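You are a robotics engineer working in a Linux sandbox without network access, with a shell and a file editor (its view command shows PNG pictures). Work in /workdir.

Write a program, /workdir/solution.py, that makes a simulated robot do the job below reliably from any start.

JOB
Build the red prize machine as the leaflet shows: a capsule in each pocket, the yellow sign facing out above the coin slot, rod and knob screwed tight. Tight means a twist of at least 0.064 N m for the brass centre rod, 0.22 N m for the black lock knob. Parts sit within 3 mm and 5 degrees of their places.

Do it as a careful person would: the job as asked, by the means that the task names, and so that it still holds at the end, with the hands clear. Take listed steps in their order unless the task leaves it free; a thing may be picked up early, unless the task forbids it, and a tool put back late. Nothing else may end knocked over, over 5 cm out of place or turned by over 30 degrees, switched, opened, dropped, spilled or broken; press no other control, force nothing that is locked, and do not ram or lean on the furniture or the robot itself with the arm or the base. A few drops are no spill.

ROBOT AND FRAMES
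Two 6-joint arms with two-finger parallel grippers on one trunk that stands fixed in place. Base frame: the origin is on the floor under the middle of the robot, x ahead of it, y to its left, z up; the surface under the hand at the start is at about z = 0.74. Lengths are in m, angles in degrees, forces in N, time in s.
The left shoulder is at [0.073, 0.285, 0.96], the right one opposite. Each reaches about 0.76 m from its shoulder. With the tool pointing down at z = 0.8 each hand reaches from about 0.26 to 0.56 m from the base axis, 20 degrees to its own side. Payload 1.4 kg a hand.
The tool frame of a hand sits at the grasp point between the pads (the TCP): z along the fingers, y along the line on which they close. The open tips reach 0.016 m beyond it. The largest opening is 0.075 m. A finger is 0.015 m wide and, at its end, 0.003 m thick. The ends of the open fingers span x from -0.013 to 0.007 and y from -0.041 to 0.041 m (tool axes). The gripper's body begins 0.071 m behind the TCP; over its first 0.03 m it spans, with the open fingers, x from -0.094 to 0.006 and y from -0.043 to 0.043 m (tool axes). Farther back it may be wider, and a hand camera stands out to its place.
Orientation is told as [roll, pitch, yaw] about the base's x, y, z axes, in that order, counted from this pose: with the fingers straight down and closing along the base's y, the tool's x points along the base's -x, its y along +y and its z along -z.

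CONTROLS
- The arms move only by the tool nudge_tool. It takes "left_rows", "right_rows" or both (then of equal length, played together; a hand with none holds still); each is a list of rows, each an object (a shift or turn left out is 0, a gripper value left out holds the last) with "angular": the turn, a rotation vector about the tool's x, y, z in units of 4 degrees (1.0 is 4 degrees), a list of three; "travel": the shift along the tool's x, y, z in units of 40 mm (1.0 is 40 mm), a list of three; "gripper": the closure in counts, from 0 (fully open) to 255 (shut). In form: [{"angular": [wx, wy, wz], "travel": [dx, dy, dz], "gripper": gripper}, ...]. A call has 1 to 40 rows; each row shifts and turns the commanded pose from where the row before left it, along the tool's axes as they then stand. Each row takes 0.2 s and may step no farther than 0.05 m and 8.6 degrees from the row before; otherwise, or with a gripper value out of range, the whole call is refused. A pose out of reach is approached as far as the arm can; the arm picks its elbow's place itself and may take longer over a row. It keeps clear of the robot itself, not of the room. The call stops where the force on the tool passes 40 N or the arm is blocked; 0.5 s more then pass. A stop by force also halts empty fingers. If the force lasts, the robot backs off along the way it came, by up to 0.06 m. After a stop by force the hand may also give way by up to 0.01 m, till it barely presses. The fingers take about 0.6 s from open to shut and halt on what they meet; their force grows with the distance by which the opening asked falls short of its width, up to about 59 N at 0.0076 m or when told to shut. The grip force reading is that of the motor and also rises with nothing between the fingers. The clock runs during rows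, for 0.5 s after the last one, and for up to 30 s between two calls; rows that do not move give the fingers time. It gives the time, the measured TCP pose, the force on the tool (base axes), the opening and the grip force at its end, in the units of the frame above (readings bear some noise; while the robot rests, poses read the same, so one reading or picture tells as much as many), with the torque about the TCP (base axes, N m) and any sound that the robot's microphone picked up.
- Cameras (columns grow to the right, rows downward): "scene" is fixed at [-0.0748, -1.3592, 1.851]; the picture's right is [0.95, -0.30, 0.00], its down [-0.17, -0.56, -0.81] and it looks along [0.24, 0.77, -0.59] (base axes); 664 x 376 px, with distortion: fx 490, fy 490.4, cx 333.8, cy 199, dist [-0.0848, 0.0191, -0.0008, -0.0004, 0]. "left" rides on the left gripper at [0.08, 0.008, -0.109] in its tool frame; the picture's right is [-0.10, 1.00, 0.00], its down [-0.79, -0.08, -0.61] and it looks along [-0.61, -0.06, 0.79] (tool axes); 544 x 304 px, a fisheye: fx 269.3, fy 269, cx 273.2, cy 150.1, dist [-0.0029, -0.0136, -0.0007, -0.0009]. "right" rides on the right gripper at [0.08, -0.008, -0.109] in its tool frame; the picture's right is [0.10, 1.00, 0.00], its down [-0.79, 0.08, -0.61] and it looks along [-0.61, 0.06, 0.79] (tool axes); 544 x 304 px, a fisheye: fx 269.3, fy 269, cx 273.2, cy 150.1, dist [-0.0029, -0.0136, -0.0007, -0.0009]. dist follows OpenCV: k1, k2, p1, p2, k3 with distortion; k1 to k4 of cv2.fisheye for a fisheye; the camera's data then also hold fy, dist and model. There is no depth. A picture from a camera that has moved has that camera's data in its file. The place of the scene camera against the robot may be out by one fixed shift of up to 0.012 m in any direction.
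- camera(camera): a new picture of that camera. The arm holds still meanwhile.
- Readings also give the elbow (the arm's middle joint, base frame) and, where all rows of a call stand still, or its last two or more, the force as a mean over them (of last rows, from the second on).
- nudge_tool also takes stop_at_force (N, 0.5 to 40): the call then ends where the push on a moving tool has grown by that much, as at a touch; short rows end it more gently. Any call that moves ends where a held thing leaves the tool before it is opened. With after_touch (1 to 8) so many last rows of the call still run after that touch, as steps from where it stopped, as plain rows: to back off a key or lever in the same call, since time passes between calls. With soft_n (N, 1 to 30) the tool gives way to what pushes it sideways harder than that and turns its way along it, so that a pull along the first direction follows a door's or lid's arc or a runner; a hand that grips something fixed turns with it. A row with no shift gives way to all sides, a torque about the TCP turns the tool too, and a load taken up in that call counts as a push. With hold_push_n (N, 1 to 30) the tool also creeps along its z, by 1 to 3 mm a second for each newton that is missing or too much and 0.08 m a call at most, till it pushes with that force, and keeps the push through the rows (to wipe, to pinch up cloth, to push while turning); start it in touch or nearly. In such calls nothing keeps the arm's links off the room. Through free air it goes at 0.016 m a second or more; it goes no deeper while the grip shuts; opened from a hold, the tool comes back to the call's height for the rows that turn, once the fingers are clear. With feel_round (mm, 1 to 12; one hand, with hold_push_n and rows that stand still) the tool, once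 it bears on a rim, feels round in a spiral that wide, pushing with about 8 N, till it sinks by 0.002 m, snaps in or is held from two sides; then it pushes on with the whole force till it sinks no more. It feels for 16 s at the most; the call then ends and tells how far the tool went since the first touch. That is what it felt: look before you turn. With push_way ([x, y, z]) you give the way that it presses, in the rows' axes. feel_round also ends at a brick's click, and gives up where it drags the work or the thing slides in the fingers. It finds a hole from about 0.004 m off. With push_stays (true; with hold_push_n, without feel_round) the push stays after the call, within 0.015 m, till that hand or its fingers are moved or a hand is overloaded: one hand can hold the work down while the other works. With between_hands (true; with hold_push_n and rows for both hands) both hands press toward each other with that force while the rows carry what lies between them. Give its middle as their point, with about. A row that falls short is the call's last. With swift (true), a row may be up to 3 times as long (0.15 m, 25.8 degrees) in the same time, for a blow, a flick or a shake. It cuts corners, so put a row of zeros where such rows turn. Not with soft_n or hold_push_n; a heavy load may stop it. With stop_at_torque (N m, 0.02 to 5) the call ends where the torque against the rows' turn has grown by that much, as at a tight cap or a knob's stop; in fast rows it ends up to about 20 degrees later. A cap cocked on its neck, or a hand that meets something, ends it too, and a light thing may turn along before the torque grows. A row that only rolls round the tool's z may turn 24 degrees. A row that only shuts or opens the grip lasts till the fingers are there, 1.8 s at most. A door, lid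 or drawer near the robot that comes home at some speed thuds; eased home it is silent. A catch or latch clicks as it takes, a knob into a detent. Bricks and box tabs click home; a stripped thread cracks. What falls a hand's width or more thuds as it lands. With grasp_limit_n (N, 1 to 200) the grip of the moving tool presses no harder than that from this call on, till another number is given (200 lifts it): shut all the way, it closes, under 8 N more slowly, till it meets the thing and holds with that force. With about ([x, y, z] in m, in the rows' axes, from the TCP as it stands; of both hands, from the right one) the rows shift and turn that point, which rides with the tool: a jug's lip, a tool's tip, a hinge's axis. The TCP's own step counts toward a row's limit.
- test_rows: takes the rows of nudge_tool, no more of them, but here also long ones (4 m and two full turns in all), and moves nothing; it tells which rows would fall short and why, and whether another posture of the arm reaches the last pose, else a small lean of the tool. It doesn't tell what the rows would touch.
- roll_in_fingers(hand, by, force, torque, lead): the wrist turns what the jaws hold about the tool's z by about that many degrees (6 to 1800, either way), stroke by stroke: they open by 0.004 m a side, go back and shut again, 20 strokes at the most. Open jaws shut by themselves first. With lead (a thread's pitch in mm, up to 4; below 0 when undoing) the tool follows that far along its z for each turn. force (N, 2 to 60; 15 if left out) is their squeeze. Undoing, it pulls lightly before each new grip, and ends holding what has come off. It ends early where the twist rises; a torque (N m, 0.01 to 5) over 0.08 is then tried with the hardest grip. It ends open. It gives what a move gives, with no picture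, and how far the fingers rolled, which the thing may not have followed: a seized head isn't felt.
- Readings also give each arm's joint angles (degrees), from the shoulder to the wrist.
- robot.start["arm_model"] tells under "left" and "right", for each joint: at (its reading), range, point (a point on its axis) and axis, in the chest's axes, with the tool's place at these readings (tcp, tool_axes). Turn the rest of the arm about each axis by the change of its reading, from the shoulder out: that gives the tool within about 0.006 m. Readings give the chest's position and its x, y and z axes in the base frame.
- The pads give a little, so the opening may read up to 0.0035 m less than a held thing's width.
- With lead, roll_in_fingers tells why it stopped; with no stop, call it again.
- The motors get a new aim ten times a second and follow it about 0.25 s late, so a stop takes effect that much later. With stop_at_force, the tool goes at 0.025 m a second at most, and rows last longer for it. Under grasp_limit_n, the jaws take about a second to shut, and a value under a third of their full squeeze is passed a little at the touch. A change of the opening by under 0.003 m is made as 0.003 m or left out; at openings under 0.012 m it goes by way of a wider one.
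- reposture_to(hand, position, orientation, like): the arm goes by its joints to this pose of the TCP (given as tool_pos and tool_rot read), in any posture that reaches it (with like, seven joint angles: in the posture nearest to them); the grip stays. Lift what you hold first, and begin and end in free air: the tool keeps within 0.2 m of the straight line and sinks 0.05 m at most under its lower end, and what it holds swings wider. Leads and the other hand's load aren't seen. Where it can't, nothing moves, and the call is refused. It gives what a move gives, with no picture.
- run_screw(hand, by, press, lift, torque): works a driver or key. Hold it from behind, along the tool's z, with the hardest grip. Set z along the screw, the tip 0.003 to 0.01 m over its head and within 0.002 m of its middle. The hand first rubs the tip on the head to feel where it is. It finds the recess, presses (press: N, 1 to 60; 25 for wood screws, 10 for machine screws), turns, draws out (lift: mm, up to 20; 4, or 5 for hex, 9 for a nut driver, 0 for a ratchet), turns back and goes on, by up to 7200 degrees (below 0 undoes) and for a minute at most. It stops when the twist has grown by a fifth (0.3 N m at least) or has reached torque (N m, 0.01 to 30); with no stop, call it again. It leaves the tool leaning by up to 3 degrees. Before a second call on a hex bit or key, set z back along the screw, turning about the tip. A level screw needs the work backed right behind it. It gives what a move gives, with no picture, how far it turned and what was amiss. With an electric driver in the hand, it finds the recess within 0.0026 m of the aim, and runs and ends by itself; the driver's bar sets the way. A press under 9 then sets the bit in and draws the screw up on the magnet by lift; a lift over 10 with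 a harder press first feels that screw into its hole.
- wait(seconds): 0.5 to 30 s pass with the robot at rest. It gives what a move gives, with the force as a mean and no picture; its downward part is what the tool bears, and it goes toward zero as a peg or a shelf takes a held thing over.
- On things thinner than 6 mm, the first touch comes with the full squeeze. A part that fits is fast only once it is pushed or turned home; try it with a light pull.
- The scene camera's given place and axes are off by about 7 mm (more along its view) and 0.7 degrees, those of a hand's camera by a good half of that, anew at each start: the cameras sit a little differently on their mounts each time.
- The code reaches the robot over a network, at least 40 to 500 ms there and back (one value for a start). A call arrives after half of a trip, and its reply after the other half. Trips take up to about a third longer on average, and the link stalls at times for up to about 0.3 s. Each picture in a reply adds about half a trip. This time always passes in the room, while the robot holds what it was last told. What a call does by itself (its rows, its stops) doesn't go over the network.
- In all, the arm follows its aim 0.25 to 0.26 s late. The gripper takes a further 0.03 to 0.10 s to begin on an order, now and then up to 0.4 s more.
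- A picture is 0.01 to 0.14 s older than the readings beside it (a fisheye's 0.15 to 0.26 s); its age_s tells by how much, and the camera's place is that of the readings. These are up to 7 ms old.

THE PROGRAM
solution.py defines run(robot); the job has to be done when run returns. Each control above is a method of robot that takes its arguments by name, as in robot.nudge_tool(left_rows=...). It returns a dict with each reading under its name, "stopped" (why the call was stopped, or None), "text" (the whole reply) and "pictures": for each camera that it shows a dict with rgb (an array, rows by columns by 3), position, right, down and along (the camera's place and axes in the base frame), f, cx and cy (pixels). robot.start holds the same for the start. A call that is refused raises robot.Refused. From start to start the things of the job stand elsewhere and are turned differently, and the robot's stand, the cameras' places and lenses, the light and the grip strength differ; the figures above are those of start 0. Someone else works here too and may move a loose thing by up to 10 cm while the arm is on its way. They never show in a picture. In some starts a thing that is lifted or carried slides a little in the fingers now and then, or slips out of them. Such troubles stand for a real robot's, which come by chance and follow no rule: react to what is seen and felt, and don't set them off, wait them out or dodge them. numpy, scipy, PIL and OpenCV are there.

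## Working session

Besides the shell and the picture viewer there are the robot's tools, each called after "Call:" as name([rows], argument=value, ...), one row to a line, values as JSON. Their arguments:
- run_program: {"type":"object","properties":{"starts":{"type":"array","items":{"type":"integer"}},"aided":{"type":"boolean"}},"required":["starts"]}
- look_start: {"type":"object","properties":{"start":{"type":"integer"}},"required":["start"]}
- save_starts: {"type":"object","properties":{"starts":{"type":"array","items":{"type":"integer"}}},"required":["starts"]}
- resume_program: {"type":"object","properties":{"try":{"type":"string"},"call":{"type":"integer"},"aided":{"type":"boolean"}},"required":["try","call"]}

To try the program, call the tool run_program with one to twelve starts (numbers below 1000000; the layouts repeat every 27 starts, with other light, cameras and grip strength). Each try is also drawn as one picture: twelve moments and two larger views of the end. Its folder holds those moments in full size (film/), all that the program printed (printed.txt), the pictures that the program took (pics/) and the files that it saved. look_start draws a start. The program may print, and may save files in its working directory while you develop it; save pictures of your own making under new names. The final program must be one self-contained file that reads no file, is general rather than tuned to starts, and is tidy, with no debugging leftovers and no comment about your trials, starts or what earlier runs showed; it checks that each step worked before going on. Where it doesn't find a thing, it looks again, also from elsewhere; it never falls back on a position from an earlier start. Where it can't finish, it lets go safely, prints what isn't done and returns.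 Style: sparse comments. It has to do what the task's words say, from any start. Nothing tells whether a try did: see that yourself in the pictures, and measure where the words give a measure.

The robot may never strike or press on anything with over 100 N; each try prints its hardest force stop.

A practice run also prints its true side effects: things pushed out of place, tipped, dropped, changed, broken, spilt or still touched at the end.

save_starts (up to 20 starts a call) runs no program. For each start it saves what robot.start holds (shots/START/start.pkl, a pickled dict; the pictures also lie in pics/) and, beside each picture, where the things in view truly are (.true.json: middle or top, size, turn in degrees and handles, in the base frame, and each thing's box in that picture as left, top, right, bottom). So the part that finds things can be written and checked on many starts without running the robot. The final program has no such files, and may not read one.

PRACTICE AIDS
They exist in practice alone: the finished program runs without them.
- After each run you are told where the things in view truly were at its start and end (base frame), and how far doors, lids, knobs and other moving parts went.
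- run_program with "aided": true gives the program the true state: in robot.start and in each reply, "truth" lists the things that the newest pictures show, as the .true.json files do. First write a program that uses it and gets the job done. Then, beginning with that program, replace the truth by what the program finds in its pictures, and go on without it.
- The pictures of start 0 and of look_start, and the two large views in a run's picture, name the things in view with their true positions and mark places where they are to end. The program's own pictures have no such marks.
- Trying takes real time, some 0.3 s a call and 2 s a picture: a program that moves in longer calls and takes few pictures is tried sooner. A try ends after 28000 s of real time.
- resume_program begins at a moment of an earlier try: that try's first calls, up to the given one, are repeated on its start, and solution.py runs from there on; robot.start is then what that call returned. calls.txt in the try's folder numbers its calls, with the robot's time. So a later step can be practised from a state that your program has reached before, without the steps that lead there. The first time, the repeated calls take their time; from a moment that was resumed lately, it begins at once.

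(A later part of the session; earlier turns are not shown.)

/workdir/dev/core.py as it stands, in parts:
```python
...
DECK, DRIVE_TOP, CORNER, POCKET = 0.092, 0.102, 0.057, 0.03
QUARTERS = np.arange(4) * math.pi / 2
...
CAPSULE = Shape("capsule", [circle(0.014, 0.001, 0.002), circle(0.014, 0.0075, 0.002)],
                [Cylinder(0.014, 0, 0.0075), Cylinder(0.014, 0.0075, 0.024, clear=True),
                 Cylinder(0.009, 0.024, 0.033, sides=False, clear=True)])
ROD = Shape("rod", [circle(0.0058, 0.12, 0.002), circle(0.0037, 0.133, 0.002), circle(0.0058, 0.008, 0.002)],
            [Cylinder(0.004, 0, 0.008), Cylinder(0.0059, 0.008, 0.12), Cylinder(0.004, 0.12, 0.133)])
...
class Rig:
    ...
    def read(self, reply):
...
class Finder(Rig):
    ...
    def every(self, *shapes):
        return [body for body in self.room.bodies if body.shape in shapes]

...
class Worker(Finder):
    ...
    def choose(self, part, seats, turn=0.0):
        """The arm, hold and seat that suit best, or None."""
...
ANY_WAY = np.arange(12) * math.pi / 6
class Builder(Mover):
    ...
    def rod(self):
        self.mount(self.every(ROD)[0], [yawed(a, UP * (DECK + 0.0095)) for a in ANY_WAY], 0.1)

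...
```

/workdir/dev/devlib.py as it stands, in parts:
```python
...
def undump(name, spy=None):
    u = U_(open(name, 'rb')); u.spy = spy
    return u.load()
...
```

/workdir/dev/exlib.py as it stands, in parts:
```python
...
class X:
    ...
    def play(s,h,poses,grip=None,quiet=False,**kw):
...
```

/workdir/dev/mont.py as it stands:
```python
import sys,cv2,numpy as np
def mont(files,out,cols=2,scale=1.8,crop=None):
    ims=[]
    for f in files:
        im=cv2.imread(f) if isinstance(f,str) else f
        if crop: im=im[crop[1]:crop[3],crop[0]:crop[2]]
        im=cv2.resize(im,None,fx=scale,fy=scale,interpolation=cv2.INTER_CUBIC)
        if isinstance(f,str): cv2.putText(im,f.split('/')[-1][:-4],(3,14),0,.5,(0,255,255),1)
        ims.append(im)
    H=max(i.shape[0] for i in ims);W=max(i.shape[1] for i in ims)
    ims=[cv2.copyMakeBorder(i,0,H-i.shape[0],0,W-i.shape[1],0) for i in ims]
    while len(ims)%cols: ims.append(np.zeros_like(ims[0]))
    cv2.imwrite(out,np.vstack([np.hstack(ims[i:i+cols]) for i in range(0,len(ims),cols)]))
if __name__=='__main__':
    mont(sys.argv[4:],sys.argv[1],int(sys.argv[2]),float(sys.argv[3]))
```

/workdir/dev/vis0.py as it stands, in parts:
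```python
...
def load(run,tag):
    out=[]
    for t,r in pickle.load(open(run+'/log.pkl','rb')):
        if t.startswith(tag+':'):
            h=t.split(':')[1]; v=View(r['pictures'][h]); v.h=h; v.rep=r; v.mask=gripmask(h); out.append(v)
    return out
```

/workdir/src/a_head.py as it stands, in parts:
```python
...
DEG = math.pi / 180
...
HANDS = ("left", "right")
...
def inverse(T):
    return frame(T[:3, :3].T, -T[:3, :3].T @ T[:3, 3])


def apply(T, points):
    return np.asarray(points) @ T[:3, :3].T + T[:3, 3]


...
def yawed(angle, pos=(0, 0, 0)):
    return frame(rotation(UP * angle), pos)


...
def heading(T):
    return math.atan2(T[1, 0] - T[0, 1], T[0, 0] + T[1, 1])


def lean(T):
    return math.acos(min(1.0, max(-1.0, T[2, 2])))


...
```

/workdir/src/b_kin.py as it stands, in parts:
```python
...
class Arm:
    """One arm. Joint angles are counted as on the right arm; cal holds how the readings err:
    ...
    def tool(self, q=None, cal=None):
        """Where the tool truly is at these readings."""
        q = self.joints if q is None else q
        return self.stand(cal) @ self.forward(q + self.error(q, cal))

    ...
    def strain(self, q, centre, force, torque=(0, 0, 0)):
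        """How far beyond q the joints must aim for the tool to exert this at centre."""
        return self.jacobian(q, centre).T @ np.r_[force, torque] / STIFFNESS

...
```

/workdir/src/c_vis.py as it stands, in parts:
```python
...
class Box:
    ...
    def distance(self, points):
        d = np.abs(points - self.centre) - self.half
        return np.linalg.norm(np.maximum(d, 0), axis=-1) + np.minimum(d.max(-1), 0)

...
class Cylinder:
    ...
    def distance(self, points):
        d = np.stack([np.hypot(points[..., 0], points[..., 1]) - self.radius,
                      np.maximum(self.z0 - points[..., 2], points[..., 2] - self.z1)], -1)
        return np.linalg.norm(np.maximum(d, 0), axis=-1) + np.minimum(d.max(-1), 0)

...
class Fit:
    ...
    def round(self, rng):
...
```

View /tmp/m.png

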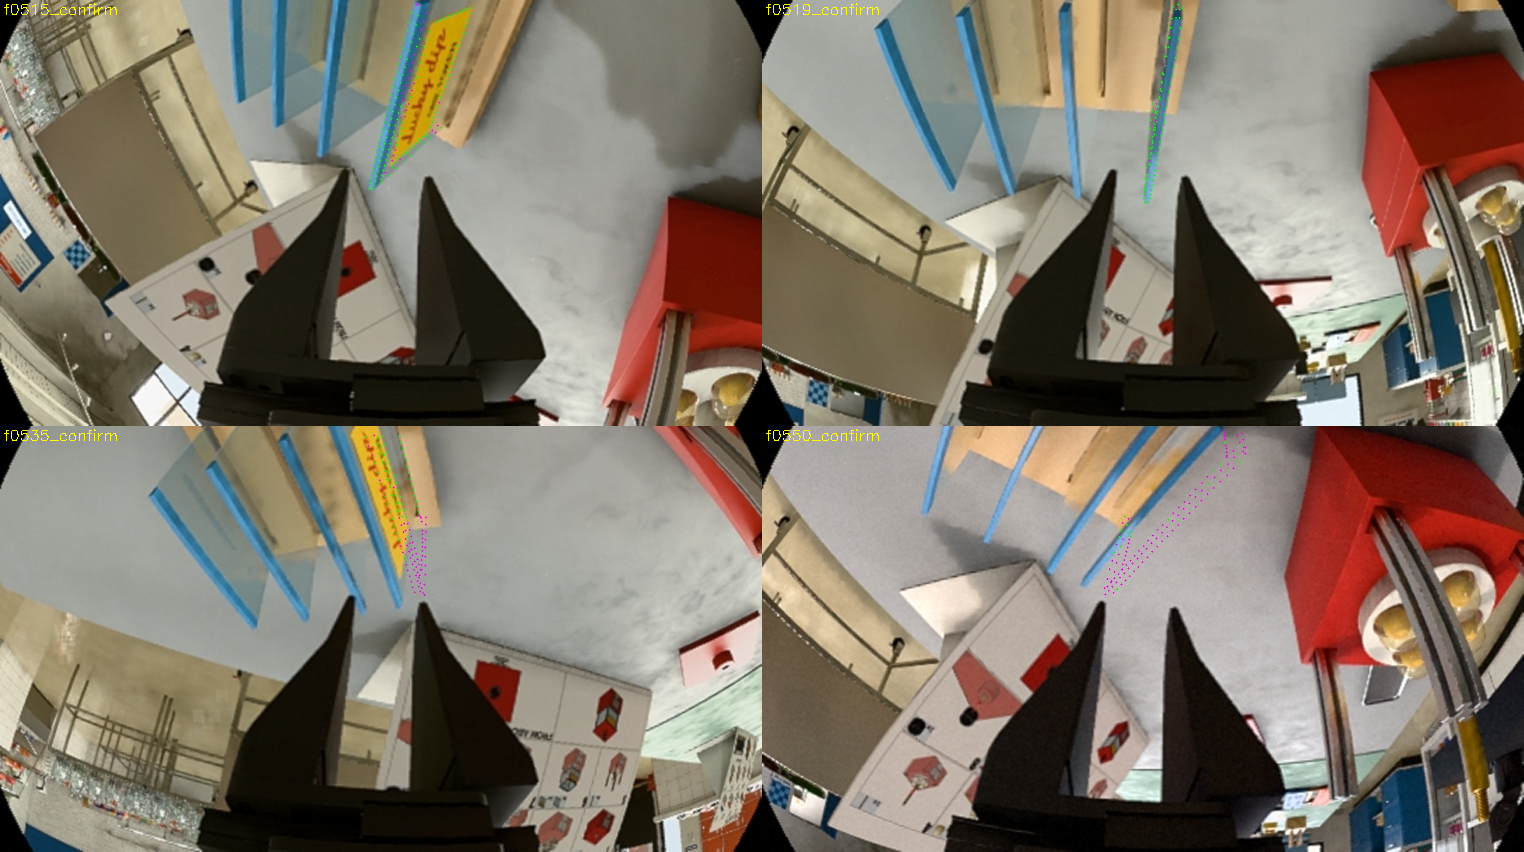

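```bash
cd /workdir && cat dev/sv.py dev/g3.py; ls runs/02[2-5]*/ck_survey.pkl | wc -l
```

```text
exec(open('/workdir/dev/lay.py').read().split("if __name__")[0])
import glob
SETS={int(p.split('start')[1].split('/')[0]):p for p in sorted(glob.glob('/workdir/runs/02[45]_start*/ck_survey.pkl'))}
def load(n):
    _,r=undump(SETS[n]); r.base.holder=None; r.base.seat=r.base.__dict__.pop('pose'); return r
def truth_of(r,n):
    bodies=list(r.room.bodies); T=T0truth(n%27); B=tpose([t for t in T if 'base' in t['name']][0])
    k=round(wrap(heading(B)-heading(r.base.pose))/(math.pi/2)); keep=r.base.pose
    r.base.pose=keep@yawed(k*math.pi/2); populate(r,None,T); r.truebase=r.base.pose; r.base.pose=keep; r.room.bodies=bodies
    return r.P
View.hues=None
exec(open('/workdir/dev/sv.py').read())
for n in SETS:
    r=load(n); P=truth_of(r,n); t=time.time(); print(n,end=' ')
    for k,sh,per in (('lid',LID,90),('wheel',WHEEL,90),('tray',TRAY,180),('prack',POST_RACK,360),('grack',PANE_RACK,360),('knob',KNOB,1)):
        b=Body(sh,shift(z=-5)); r.room.bodies+=[b]+[Body(s,seat,b) for s,seat in SLOTS.get(sh,())]
        ok=r.spot(b,r.seen); T=P[k][0].pose; p=b.pose
        print('(%.0f,%.0f,%.0f)'%(*((p-T*(k!='knob'))[:2,3]*1e3),wrap(heading(p)-heading(T),per*DEG)/DEG) if ok else 'NONE',end=' ')
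    print('%.0fs'%(time.time()-t))
0ls: cannot access 'runs/02[2-5]*/ck_survey.pkl': No such file or directory
```

```bash
cd /workdir && grep -n "inspect\|trouble\|fetch" runs/027_start8/log.txt | cut -c1-130 | head -24; awk '/fetch rod/,0' runs/027_start8/log.txt | cut -c1-130 | head -24; grep -B4 -A3 "rod does not go in" runs/027_start8/log.txt | head -8 | cut -c1-250
```

```text
10:#60 fetch knob left tilt 10
64:#156 fetch wheel left tilt 20
71:#187 inspect wheel 0.89/242 0.87/229 0.2 0.4 -0.6 -0.2 0.2 -0.0 err -0.1 1.4 0.6 tilt 0
74:#190 fetch capsule left tilt 20
81:#221 inspect capsule 0.64/5 0.54/4 0.2 -1.3 -0.0 0.1 0.0 -0.0 err 0.6 -0.1 -0.5 tilt 0
83:#224 fetch capsule left tilt 20
87:#245 trouble the left arm does not reach
93:#257 fetch capsule left tilt 20
100:#286 inspect capsule 0.96/3 0.55/4 -0.9 -0.9 -0.0 0.0 -0.1 -0.0 err 0.9 1.8 -0.5 tilt 0
102:#289 fetch capsule left tilt 20
110:#321 inspect capsule 0.68/2 0.41/3 -0.3 -0.6 -0.0 0.1 -0.0 -0.0 err 1.0 -0.3 -0.5 tilt 0
112:#324 fetch capsule left tilt 10
120:#356 inspect capsule 0.92/7 0.54/4 0.4 0.3 -0.0 -0.0 0.0 0.0 err -1.9 -0.6 -0.5 tilt 0
123:#359 fetch rod right tilt 30
198:#622 trouble the rod does not go in
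#359 fetch rod right tilt 30
#362 confirm rod 0.79/66 err 2.4 -0.2 -0.5 tilt 0
#372 hover rod 0.82/58 0.72/51 -4.6 -13.2 37.6 -2.3 0.8 -0.7 err -1.2 -0.1 -18.5 tilt 3
#378 hover rod 0.77/53 0.36/26 8.6 -3.1 35.8 -0.8 -1.9 0.5 err -7.1 -1.3 -16.7 tilt 9
#384 hover rod 0.76/53 0.31/22 11.3 -1.3 34.5 0.0 -2.4 0.2 err -8.3 -0.8 -16.4 tilt 11
#390 hover rod 0.78/54 0.39/26 2.5 -6.9 22.0 -1.2 -0.6 0.2 err -7.6 -0.5 -18.0 tilt 9
#391 low 13.0 5.2 -6.2 21.1 -0.8 -1.5 -0.5
#392 low 4.0 11.7 -4.5 20.1 -0.8 -2.9 -0.4
#396 hover rod 0.76/54 0.32/23 2.2 -4.2 28.1 -0.4 -0.4 -0.3 err -8.5 -1.1 -17.1 tilt 9
#402 hover rod 0.73/50 0.36/25 1.7 -0.2 31.9 0.5 -1.1 -0.1 err -9.4 -0.4 -16.9 tilt 9
#408 hover rod 0.79/52 0.32/23 0.9 2.6 33.0 0.6 -0.1 0.1 err -9.3 -0.1 -17.0 tilt 11
#414 hover rod 0.75/50 0.37/26 1.0 2.6 33.2 0.9 -0.4 -0.2 err -8.0 0.1 -17.2 tilt 11
#415 low 24.2 2.1 3.0 32.6 0.5 -0.7 -0.1
#416 low 15.2 9.9 3.8 31.3 0.5 -2.5 0.1
#422 hover rod 0.82/60 0.24/16 -2.3 0.6 31.0 -0.8 3.1 0.2 err -5.5 -0.1 -15.9 tilt 14
#428 hover rod 0.84/62 0.29/19 -2.1 0.2 30.7 -0.3 1.2 0.1 err -5.4 0.6 -14.6 tilt 12
#434 hover rod 0.79/58 0.27/18 -2.2 -0.3 30.5 -0.3 1.1 -0.1 err -5.8 -0.4 -15.5 tilt 12
#439 hover rod 0.80/59 0.24/16 -3.0 -1.0 30.6 -0.7 1.4 0.1 err -5.3 -0.3 -15.5 tilt 12
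#440 low 21.6 5.9 2.0 29.0 0.1 -1.4 0.3
#441 low 12.6 12.5 4.1 26.9 0.4 -2.7 0.7
#445 hover rod 0.93/58 0.30/19 -1.8 -2.8 30.3 -1.7 2.3 0.3 err -5.3 -0.2 -15.2 tilt 14
#451 hover rod 0.92/59 0.27/18 -1.2 -3.1 29.1 -1.2 0.9 0.3 err -6.0 -0.3 -15.1 tilt 12
#457 hover rod 0.85/54 0.29/19 -2.5 -2.2 30.9 -0.9 0.8 0.1 err -5.2 -0.5 -15.9 tilt 11
#461 hover rod 0.84/51 0.23/15 -1.2 -1.1 30.2 -0.7 0.5 0.2 err -6.4 -0.7 -15.2 tilt 12
#617 hover rod 0.83/38 0.31/24 -3.7 0.1 29.0 -0.0 1.1 0.1 err -5.6 -1.3 -6.0 tilt 13
#618 low 20.0 0.3 -0.6 23.4 0.1 -0.1 -0.1
#619 low 11.0 3.1 -2.1 16.7 -0.5 -0.9 0.0
#620 low -3.0 6.8 -4.2 9.0 -1.0 -2.0 0.1
#622 trouble the rod does not go in
  #623 nudge_tool heard: thud, thud | stopped in row 21 (right hand): the held thing left the tool
Traceback (most recent call last):
  File "solution.py", line 1933, in mount
```

```bash
cd /workdir && python3 - <<'E'
import pickle,numpy as np
np.set_printoptions(precision=1,suppress=True,linewidth=200)
L=pickle.load(open('runs/027_start8/play.pkl','rb'))
for e in L:
    if 361<e[0]<378 or e[0]>619: print(e[0],e[1],np.degrees(e[2]-e[3]-e[4]),e[5],e[7])
E
python3 dev/mont.py /tmp/m.png 1 0.7 runs/027_start8/f0372_hover.jpg runs/027_start8/f0378_hover.jpg; grep -h hover runs/027_start*/log.txt | awk '{for(i=1;i<=NF;i++) if($i=="err" && ($(i+3)<-3 || $(i+3)>3) && $3!="rod") print}' | cut -c1-120
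```

```text
363 right [ 0.4  0.4  0.3 -0.5  0.3  0.2] [0. 1. 1.] 0.0281
364 right [ 0.2  0.2 -0.2  0.2  0.   0.2] [0.5 0.2 0.2] 0.0281
365 right [ 0.1  0.1 -0.1  0.  -0.   0.1] [0.1 0.7 0.3] 0.0111
366 right [ 0.3 -0.5 -0.8  0.7  0.3  0.2] [ 0.8  0.7 -2. ] 0.0111
367 right [ 0.6  0.8 -0.9  0.7 -1.3  0.3] [-0.2 -0.4 -0.3] 0.0111
368 left [ 0.1 -0.7  0.5  0.4 -0.3 -0.1] [-1.2 -0.1  0.2] 0.0747
369 left [-0.5  0.4  0.4 -0.7 -0.4 -0.6] [0.1 0.4 0.9] 0.0747
373 right [ 0.4  0.9 -0.2  0.8 -0.7  0.5] [1.2 0.3 2.9] 0.0111
374 right [ 0.1  0.6  0.   1.1 -0.3  0.3] [ 0.3 -1.1  0.8] 0.0111
375 right [0.1 0.4 0.3 0.8 0.2 0.3] [ 0.8 -0.2  2.9] 0.0111
376 right [-0.   0.   0.8  0.5  0.2  0.3] [-0.1 -0.1  0.7] 0.0111
620 right [ 0.1  0.9  0.4  1.   0.3 -0.1] [0.7 0.8 1.3] 0.0111
621 right [-0.   0.  -0.2  0.6  0.  -0.3] [-0.2  0.1 -0.1] 0.0111
622 right [ 0.1 -0.4  0.1 -0.4  0.  -0.3] [ 0.6  0.8 -0.9] 0.0111
623 right [ 3.5 13.9  1.  40.6 22.6 37.1] [-1.4  0.5 -1.2] 0.0
624 right [-0.9  0.5 -0.5  2.  -0.6 -0.9] [ 0.3  0.4 -0.1] 0.0281
#752 hover sign pane 0.67/47 0.60/65 -0.7 0.0 106.1 -2.0 1.0 -0.3 err -1.2 0.1 -6.1 tilt 2
#758 hover sign pane 0.68/47 0.56/60 -1.1 0.3 104.7 0.0 0.6 0.3 err -0.2 1.4 -6.7 tilt 0
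#762 hover sign pane 0.71/48 0.58/64 0.1 0.4 103.6 -0.0 -0.3 0.0 err -0.7 1.2 -6.6 tilt 1
```

View /tmp/m.png

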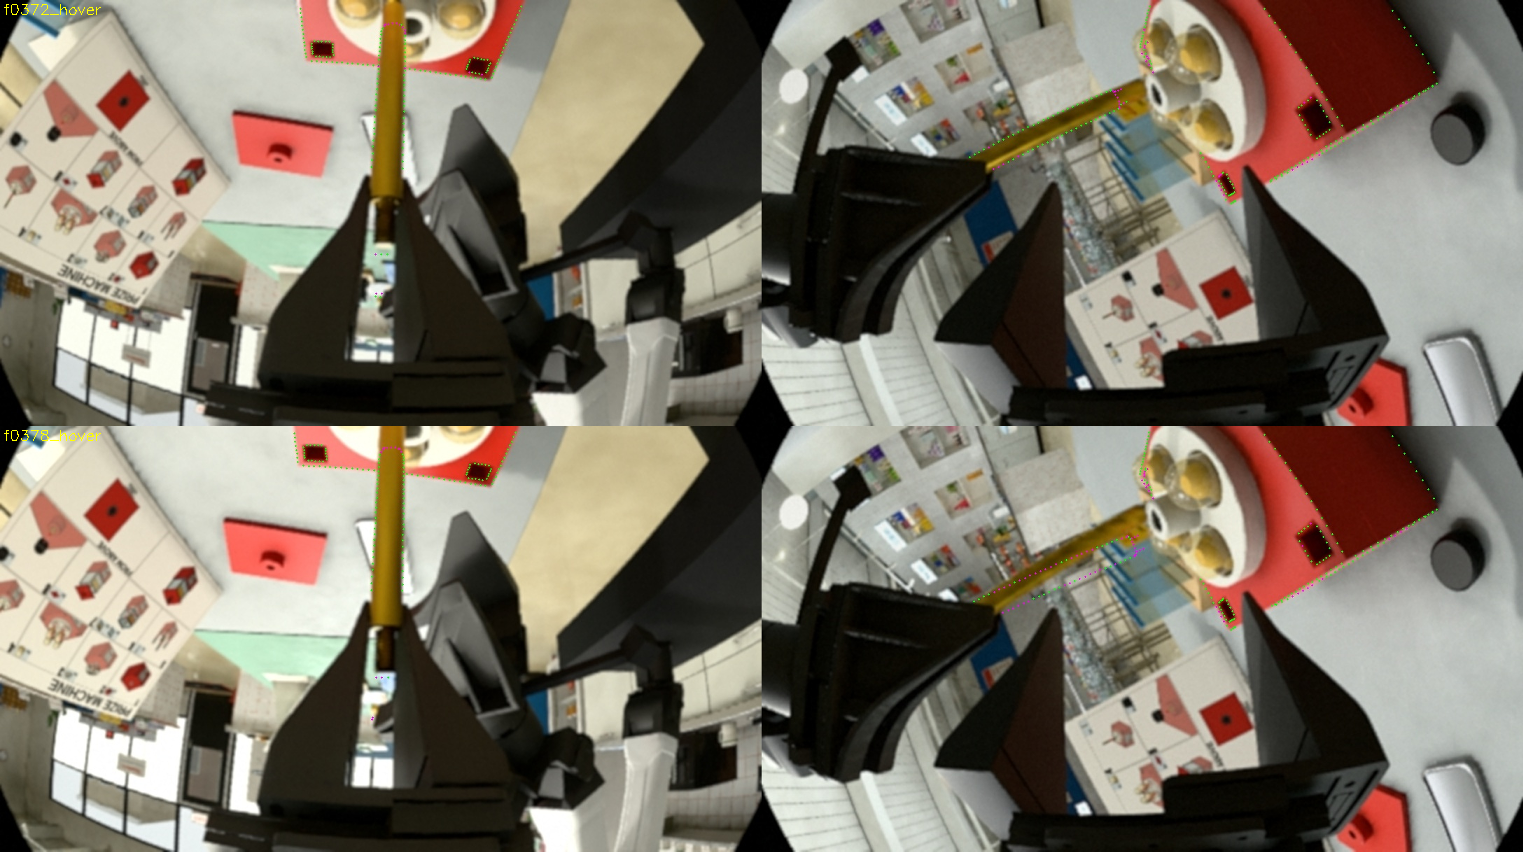

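```bash
cd /workdir && export OPENBLAS_NUM_THREADS=1; cat > /tmp/a.py <<'E'
exec(open('/workdir/dev/lay.py').read().split("if __name__")[0])
_,r=undump('runs/027_start8/ck_capsules.pkl')
L=pickle.load(open('runs/027_start8/play.pkl','rb'))
a=r.right; rod=r.every(ROD)[0]
q0=[e for e in L if e[0]==365][0][4]; g=inverse(a.tool(q0))@rod.pose
for e in L:
    if e[0] in (366,622,623):
        T=a.tool(e[4])@g; sk=apply(T,ROD.skin)
        print(e[0],T[:3,3]*1e3,lean(T)/DEG,sorted((round(b.distance(sk).min()*1e3),b.name) for b in r.room.bodies if b is not rod)[:2])
_,r=undump('runs/027_start10/ck_wheel.pkl')
print(r.base.pos*1e3,heading(r.base.pose)/DEG)
seats = [yawed(a) @ yawed(b, (POCKET, 0, DECK)) for a in QUARTERS for b in ANY_WAY]
for c in r.every(CAPSULE): print(c.pos*1e3, r.choose(c,seats) is not None, r.base.distance(c.pos)*1e3)
E
python3 /tmp/a.py; awk '/drag base/,/ck prepare/' runs/027_start10/log.txt | awk '$2=="tug"{printf "%s/%s/%s ", $3,$4,$5; next}{print "\n" substr($0,1,80)}' | grep -v '^$'
```

```text
366 [ 447.09 -290.35  783.29] 0.6418282564455242 [(8, 'post rack'), (23, 'post')]
622 [444.2   39.94 906.01] 41.053043433522504 [(46, 'capsule'), (59, 'wheel')]
623 [ 635.02 -236.66 1006.  ] 41.72387406105512 [(170, 'sign pane'), (187, 'pane')]
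[379.7  -49.18 740.  ] -97.6163250493368
[445.98  50.56 744.  ] False 37.65190961309027
[445.77  97.56 744.  ] True 84.20923653895923
[445.56 144.56 744.  ] True 130.7665634648282
[445.35 191.56 744.  ] True 177.32389039069716
#53 drag base left tilt 60: 24 of 24
#57 confirm base 0.79/192 err 0.0 0.0 0.0 tilt 0
0.66/7.7/1 0.72/3.6/1 0.72/5.8/2 0.74/5.2/2 0.80/3.8/2 0.84/4.2/2 0.86/5.5/3 0.87/5.3/3 0.92/4.2/4 0.95/4.6/4 0.95/6.1/4 1.02/3.1/5 1.03/5.7/5 1.04/5.8/5 1.06/5.2/6 1.10/4.3/6 1.09/6.6/6 
#82 base base 0.91/216 err 0.0 -0.0 0.0 tilt 0
#85 confirm knob 0.83/86
#85 fetch knob right tilt 10
#88 confirm knob 0.90/96
#96 low 12.5 -0.9 0.7 13.4 -0.1 0.2 0.0
#97 low 3.5 -0.4 1.2 5.1 -0.0 -0.0 0.2
#98 low -3.0 -0.3 1.3 -0.1 -0.0 -0.2 0.1
#104 base base 0.94/264 err 0.0 0.0 0.0 tilt 0
#104 drag base left tilt 40: 17 of 17
#107 confirm base 0.13/29 err -0.0 0.0 0.0 tilt 0
#107 trouble the base is not under the hand
#109 base base 0.17/39 err 0.0 -0.0 0.0 tilt 0
#109 base base 0.62/145 err 0.0 -0.0 0.0 tilt 0
#109 base base 0.26/63 err 0.0 -0.0 0.0 tilt 0
#109 base base 0.18/45 err 0.0 -0.0 0.0 tilt 0
#109 base base 0.35/55 err 0.0 0.0 0.0 tilt 0
#111 base base 0.15/38 err 0.0 0.0 0.0 tilt 0
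#111 base base 0.97/268 err 0.0 -0.0 0.0 tilt 0
#111 drag base left tilt 70: 22 of 22
#114 confirm base 0.97/52 err 0.0 -0.0 0.0 tilt 0
0.74/4.5/1 0.81/3.3/1 0.89/2.7/1 0.97/2.7/1 0.98/5.5/2 1.03/4.0/2 1.08/4.1/2 1.10/5.2/2 1.12/5.1/3 1.17/4.2/3 1.18/5.7/3 1.20/5.1/3 1.21/5.4/4 1.24/5.1/4 1.24/5.8/4 1.23/6.6/5 1.24/5.4/5 1.26/5.2/5 1.25/6.4/5 1.18/8.8/6 1.18/6.0/6 1.11/9.0/7 1.14/4.6/7 1.15/5.7/7 1.21/3.8/8 1.19/6.8/8 1.19/5.7/8 1.17/7.1/8 1.18/5.3/9 1.22/4.4/9 1.26/4.5/9 1.26/6.0/9 1.23/7.4/9 1.27/4.3/10 1.22/8.2/10 1.28/3.4/11 1.24/7.5/11 1.19/7.9/11 1.25/3.7/12 1.26/5.8/12 1.31/4.0/12 1.24/8.5/13 1.27/5.0/13 1.27/6.0/13 1.29/5.2/14 1.29/5.7/14 1.29/6.0/14 1.30/5.7/14 1.32/5.4/14 1.25/8.6/15 1.24/6.3/15 1.24/6.2/16 1.23/6.4/16 1.25/5.1/16 1.29/4.4/17 1.31/5.5/17 1.28/6.8/17 1.27/6.4/18 1.31/4.7/18 1.31/6.0/19 1.35/4.4/19 1.35/5.7/19 1.33/7.2/20 1.32/6.2/20 1.32/6.2/20 1.35/4.9/21 1.38/4.6/21 1.35/7.0/21 1.43/2.9/-1 1.45/5.1/-1 
#193 base base 0.92/294 err -0.0 -0.0 0.0 tilt 0
[ck prepare call 215 t=440 cpu=43]
```

```bash
cd /workdir && for n in 11 4 5; do echo == $n; awk '/ck posts/,/ck panes/' runs/027_start$n/log.txt | grep -v " low \| hover \|inspect" | awk '$2=="tug"{printf "%s/%s/%s ", $3,$4,$5; next}{print "\n" substr($0,1,72)}' | grep -v '^$' | grep -v "^ \|^$\|Traceback" | uniq | head -38; done
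```

```text
== 11
[ck posts call 589 t=1380 cpu=66]
#592 confirm sign pane 0.83/104 err 4.9 -3.7 0.0 tilt 3
#592 drag pane rack right tilt 30: 1 of 6
#596 confirm sign pane 0.81/134 err 7.8 -2.3 0.0 tilt 3
#602 trouble the right arm does not reach
#604 confirm sign pane 0.79/121 err 6.4 6.2 0.0 tilt 6
#604 drag pane rack right tilt 30: 1 of 6
#607 confirm sign pane 0.89/159 err 4.3 6.5 0.0 tilt 6
#615 confirm sign pane 0.68/101 err 2.0 8.6 0.0 tilt 6
#615 drag pane rack right tilt 40: 12 of 12
#618 confirm sign pane 0.85/80 err 8.3 8.0 0.0 tilt 6
#618 trouble the right arm does not reach
#620 confirm sign pane 0.95/135 err 2.8 -1.0 0.1 tilt 6
#620 drag pane rack right tilt 50: 5 of 5
#623 confirm sign pane 0.81/82 err 1.6 -2.9 0.1 tilt 6
0.69/6.5/2 0.68/6.2/2 0.72/4.6/3 0.74/5.1/3 0.70/7.7/4 0.66/7.6/4 0.62/7.6/-1 
#639 confirm sign pane 0.84/133 err -2.9 -1.5 0.1 tilt 6
#639 drag pane rack right tilt 30: 3 of 3
#642 confirm sign pane 0.94/132 err -2.5 -3.9 0.1 tilt 6
0.74/4.4/1 0.71/7.3/2 0.65/8.4/2 0.64/6.4/-1 
#655 confirm sign pane 0.80/146 err -4.5 -2.2 0.1 tilt 6
#655 drag pane rack right tilt 30: 2 of 2
#658 confirm sign pane 0.86/120 err -3.2 -3.0 0.1 tilt 6
0.67/7.2/-1 
#667 confirm sign pane 0.82/116 err -5.6 -2.4 0.1 tilt 6
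#667 drag pane rack right tilt 30: 2 of 2
#670 confirm sign pane 0.91/136 err -1.3 -3.4 0.2 tilt 6
0.67/7.3/-1 
#679 confirm sign pane 0.84/127 err 3.6 -2.5 0.1 tilt 6
#681 confirm pane 0.81/98 err 5.8 -5.7 -0.0 tilt 6
#681 trouble no hold on the pane brings it to its place
<run_path>.Trouble: no hold on the pane brings it to its place
== 4
[ck posts call 488 t=1212 cpu=46]
#491 confirm sign pane 0.85/119 err 8.1 1.7 -0.0 tilt 3
#491 drag pane rack right tilt 10: 6 of 6
#496 confirm sign pane 0.90/97 err 8.6 0.1 -0.0 tilt 3
0.70/6.0/2 0.68/6.9/3 0.66/6.7/3 0.64/7.0/4 0.58/8.1/5 0.58/6.1/5 0.59/5.4/-1 0.60/6.0/-1 
#512 confirm sign pane 0.77/103 err 3.2 -3.6 0.1 tilt 6
#514 confirm pane 0.81/84 err -4.1 0.1 -0.1 tilt 0
#514 fetch pane right tilt 30
#518 confirm pane 0.86/76 err -4.1 -0.3 -0.1 tilt 0
#550 confirm pane 0.77/91 err 1.9 -3.2 0.0 tilt 6
#550 fetch pane right tilt 20
#555 confirm pane 0.98/124 err 3.6 -2.5 0.0 tilt 6
#591 confirm pane 0.86/95 err -3.0 -3.3 0.1 tilt 6
#591 fetch pane right tilt 30
#595 confirm pane 0.98/107 err -1.4 -3.2 0.2 tilt 6
#633 confirm sign pane 0.33/39 err 7.5 -7.6 0.1 tilt 6
#637 spot 0.74 pane rack 0.64/214 0.67/225
#639 confirm sign pane 0.62/112 err -7.9 1.9 0.1 tilt 6
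#639 drag pane rack right tilt 10: 4 of 4
#643 confirm sign pane 0.91/145 err -3.3 0.8 0.1 tilt 6
0.55/13.1/2 0.47/9.1/3 0.41/8.7/-1 
#654 confirm sign pane 0.64/88 err -4.1 0.2 0.1 tilt 6
#654 drag pane rack right tilt 10: 2 of 2
#658 confirm sign pane 0.85/93 err -4.5 -1.6 0.1 tilt 6
0.57/11.0/-1 
#669 confirm sign pane 0.70/91 err -2.5 -5.1 0.1 tilt 6
#669 drag pane rack right tilt 10: 2 of 2
#672 confirm sign pane 0.85/97 err -1.2 -4.9 0.1 tilt 6
0.62/9.1/-1 
#681 confirm sign pane 0.76/87 err 1.4 0.5 0.1 tilt 3
#681 drag pane rack right tilt 10: 2 of 2
#684 confirm sign pane 0.86/96 err 2.1 -0.1 0.1 tilt 3
0.65/8.2/-1 0.72/3.2/-1 
#694 confirm sign pane 0.86/138 err -1.8 0.6 0.1 tilt 6
#696 confirm sign pane 0.84/107 err -1.8 -1.3 0.1 tilt 6
#696 fetch sign pane right tilt 40
#699 confirm sign pane 0.76/82 err 0.1 -0.9 0.1 tilt 6
[ck panes call 732 t=1738 cpu=61]
== 5
[ck posts call 704 t=1639 cpu=64]
#707 confirm sign pane 0.83/117 err -0.5 3.0 -0.0 tilt 3
#707 drag pane rack right tilt 60: 1 of 6
#711 confirm sign pane 0.51/70 err 0.3 3.7 -0.0 tilt 3
#719 confirm sign pane 0.97/149 err 3.3 1.9 -0.0 tilt 0
#719 drag pane rack right tilt 60: 6 of 6
#722 confirm sign pane 0.83/84 err 3.8 0.1 -0.0 tilt 0
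0.75/4.0/1 0.82/3.2/2 0.83/5.4/2 0.87/4.7/3 0.91/4.1/3 0.95/4.7/4 1.00/4.0/4 1.02/5.1/4 1.03/5.4/-1 1.05/5.3/-1 
#742 confirm sign pane 0.86/130 err 3.3 6.1 -0.0 tilt 6
#742 drag pane rack right tilt 30: 2 of 2
#748 confirm sign pane 0.75/110 err 2.9 6.5 -0.0 tilt 6
0.64/8.5/1 0.64/5.8/-1 
#761 confirm sign pane 0.86/133 err -1.7 5.6 -0.0 tilt 5
#763 confirm pane 0.95/125 err -2.5 3.0 -0.1 tilt 0
#763 fetch pane right tilt 70
#767 confirm pane 0.54/21 err -2.1 -0.7 -0.1 tilt 0
#811 confirm pane 0.45/48 err -4.5 9.4 0.0 tilt 6
#815 spot 0.79 pane rack 0.62/319 0.66/337
#817 confirm pane 0.40/45 err -8.6 13.2 0.1 tilt 6
#821 spot 0.78 pane rack 0.64/330 0.65/331
#823 confirm pane 0.29/28 err -4.2 8.8 0.0 tilt 6
#827 spot 0.73 pane rack 0.68/322 0.65/327
#829 confirm pane 0.28/34 err -4.0 10.3 0.0 tilt 6
#833 spot 0.77 pane rack 0.66/340 0.72/362
#833 trouble the pane is not to be seen
#835 confirm pane 0.58/46 err -5.7 3.4 -0.1 tilt 6
#835 fetch pane right tilt 50
#839 confirm pane 0.68/70 err -2.1 1.4 0.0 tilt 6
#871 confirm pane 0.78/62 err -1.8 2.7 -0.0 tilt 0
#871 fetch pane right tilt 40
#876 confirm pane 0.80/81 err 0.6 2.3 -0.1 tilt 0
#919 confirm sign pane 0.77/115 err -1.0 2.7 -0.1 tilt 6
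#921 confirm sign pane 0.74/119 err -2.9 2.8 -0.1 tilt 6
#921 fetch sign pane right tilt 30
#927 confirm sign pane 0.89/134 err -2.6 4.7 -0.1 tilt 6
[ck panes call 957 t=2254 cpu=80]
```

```bash
cd /workdir && export OPENBLAS_NUM_THREADS=1; cat > /tmp/a.py <<'E'
exec(open('/workdir/dev/lay.py').read().split("if __name__")[0])
import collections
W=collections.defaultdict(list); A={k:Arm(k) for k in HANDS}
for n in range(12):
    L=pickle.load(open(f'runs/027_start{n}/play.pkl','rb')); by={e[0]:e for e in L}; arm=None; prev=None
    for l in open(f'runs/027_start{n}/log.txt'):
        w=l.split()
        if len(w)<3 or l[0]!='#': continue
        if w[1]=='fetch': arm='left' if 'left' in l else 'right'
        k=int(w[0][1:])
        e=by.get(k-2) if w[1]=='hover' and prev=='hover' else by.get(k-1) if w[1]=='confirm' and prev=='fetch' else None
        if e and e[1]==arm:
            a=A[arm]; q=e[4]; g=a.strain(q,a.tool(q)[:3,3],(0,0,1)); d=e[2]-q
            W[w[2] if w[1]=='hover' else 'none'].append((n,g,d))
        prev=w[1]
for k,v in W.items():
    G=np.array([x[1] for x in v]); D=np.array([x[2] for x in v])
    w=(G*D).sum()/(G*G).sum(); print(k,len(v),'W %.2f'%w,'per joint',((G*D).sum(0)/((G*G).sum(0)+1e-12))[1:4],'res',np.degrees((D-w*G).std(0)), [ '%.1f'%((G[i]*D[i]).sum()/(G[i]**2).sum()) for i in [np.array([x[0]==n for x in v]) for n in sorted({x[0] for x in v})]][:6])
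E
python3 /tmp/a.py
```

```text
none 147 W 0.13 per joint [ 0.55 -1.63  0.82] res [0.26 0.74 1.29 0.74 0.23 0.4 ] ['-0.1', '-0.3', '-0.4', '1.3', '0.5', '-0.5']
wheel 28 W 0.86 per joint [1.02 0.25 1.23] res [0.09 0.2  0.44 0.4  0.13 0.19] ['0.8', '0.7', '0.8', '1.1', '0.7', '1.8']
capsule 88 W 0.16 per joint [0.1  0.06 0.35] res [0.18 0.3  0.59 0.4  0.16 0.24] ['0.6', '-0.1', '0.0', '0.6', '0.2', '-0.0']
rod 51 W 0.84 per joint [ 0.43 -0.72  1.94] res [0.34 0.54 0.58 1.41 0.54 0.47] ['1.2', '0.9', '1.2', '1.2', '1.1', '1.5']
post 87 W 0.55 per joint [0.54 0.52 0.68] res [0.29 0.35 0.57 0.34 0.23 0.4 ] ['0.5', '0.2', '0.4', '0.8', '0.9', '0.3']
pane 36 W 0.48 per joint [0.26 0.77 0.5 ] res [0.59 0.55 0.66 0.65 0.53 0.75] ['0.4', '0.8', '0.5', '0.3', '0.6', '0.8']
sign 17 W 0.50 per joint [-0.49  1.1   1.88] res [0.84 0.37 0.59 0.96 0.64 0.89] ['0.3', '1.0', '-0.4', '1.5', '0.4', '0.3']
lid 11 W 3.02 per joint [ 4.47 -2.29  3.53] res [0.21 0.84 1.35 0.73 0.29 0.25] ['2.8', '4.1', '3.1', '1.9', '2.3']
knob 9 W 0.53 per joint [-0.37  0.19  2.17] res [0.58 0.1  0.27 0.29 0.3  0.69] ['0.1', '0.3', '0.6', '0.9', '-0.0']
```

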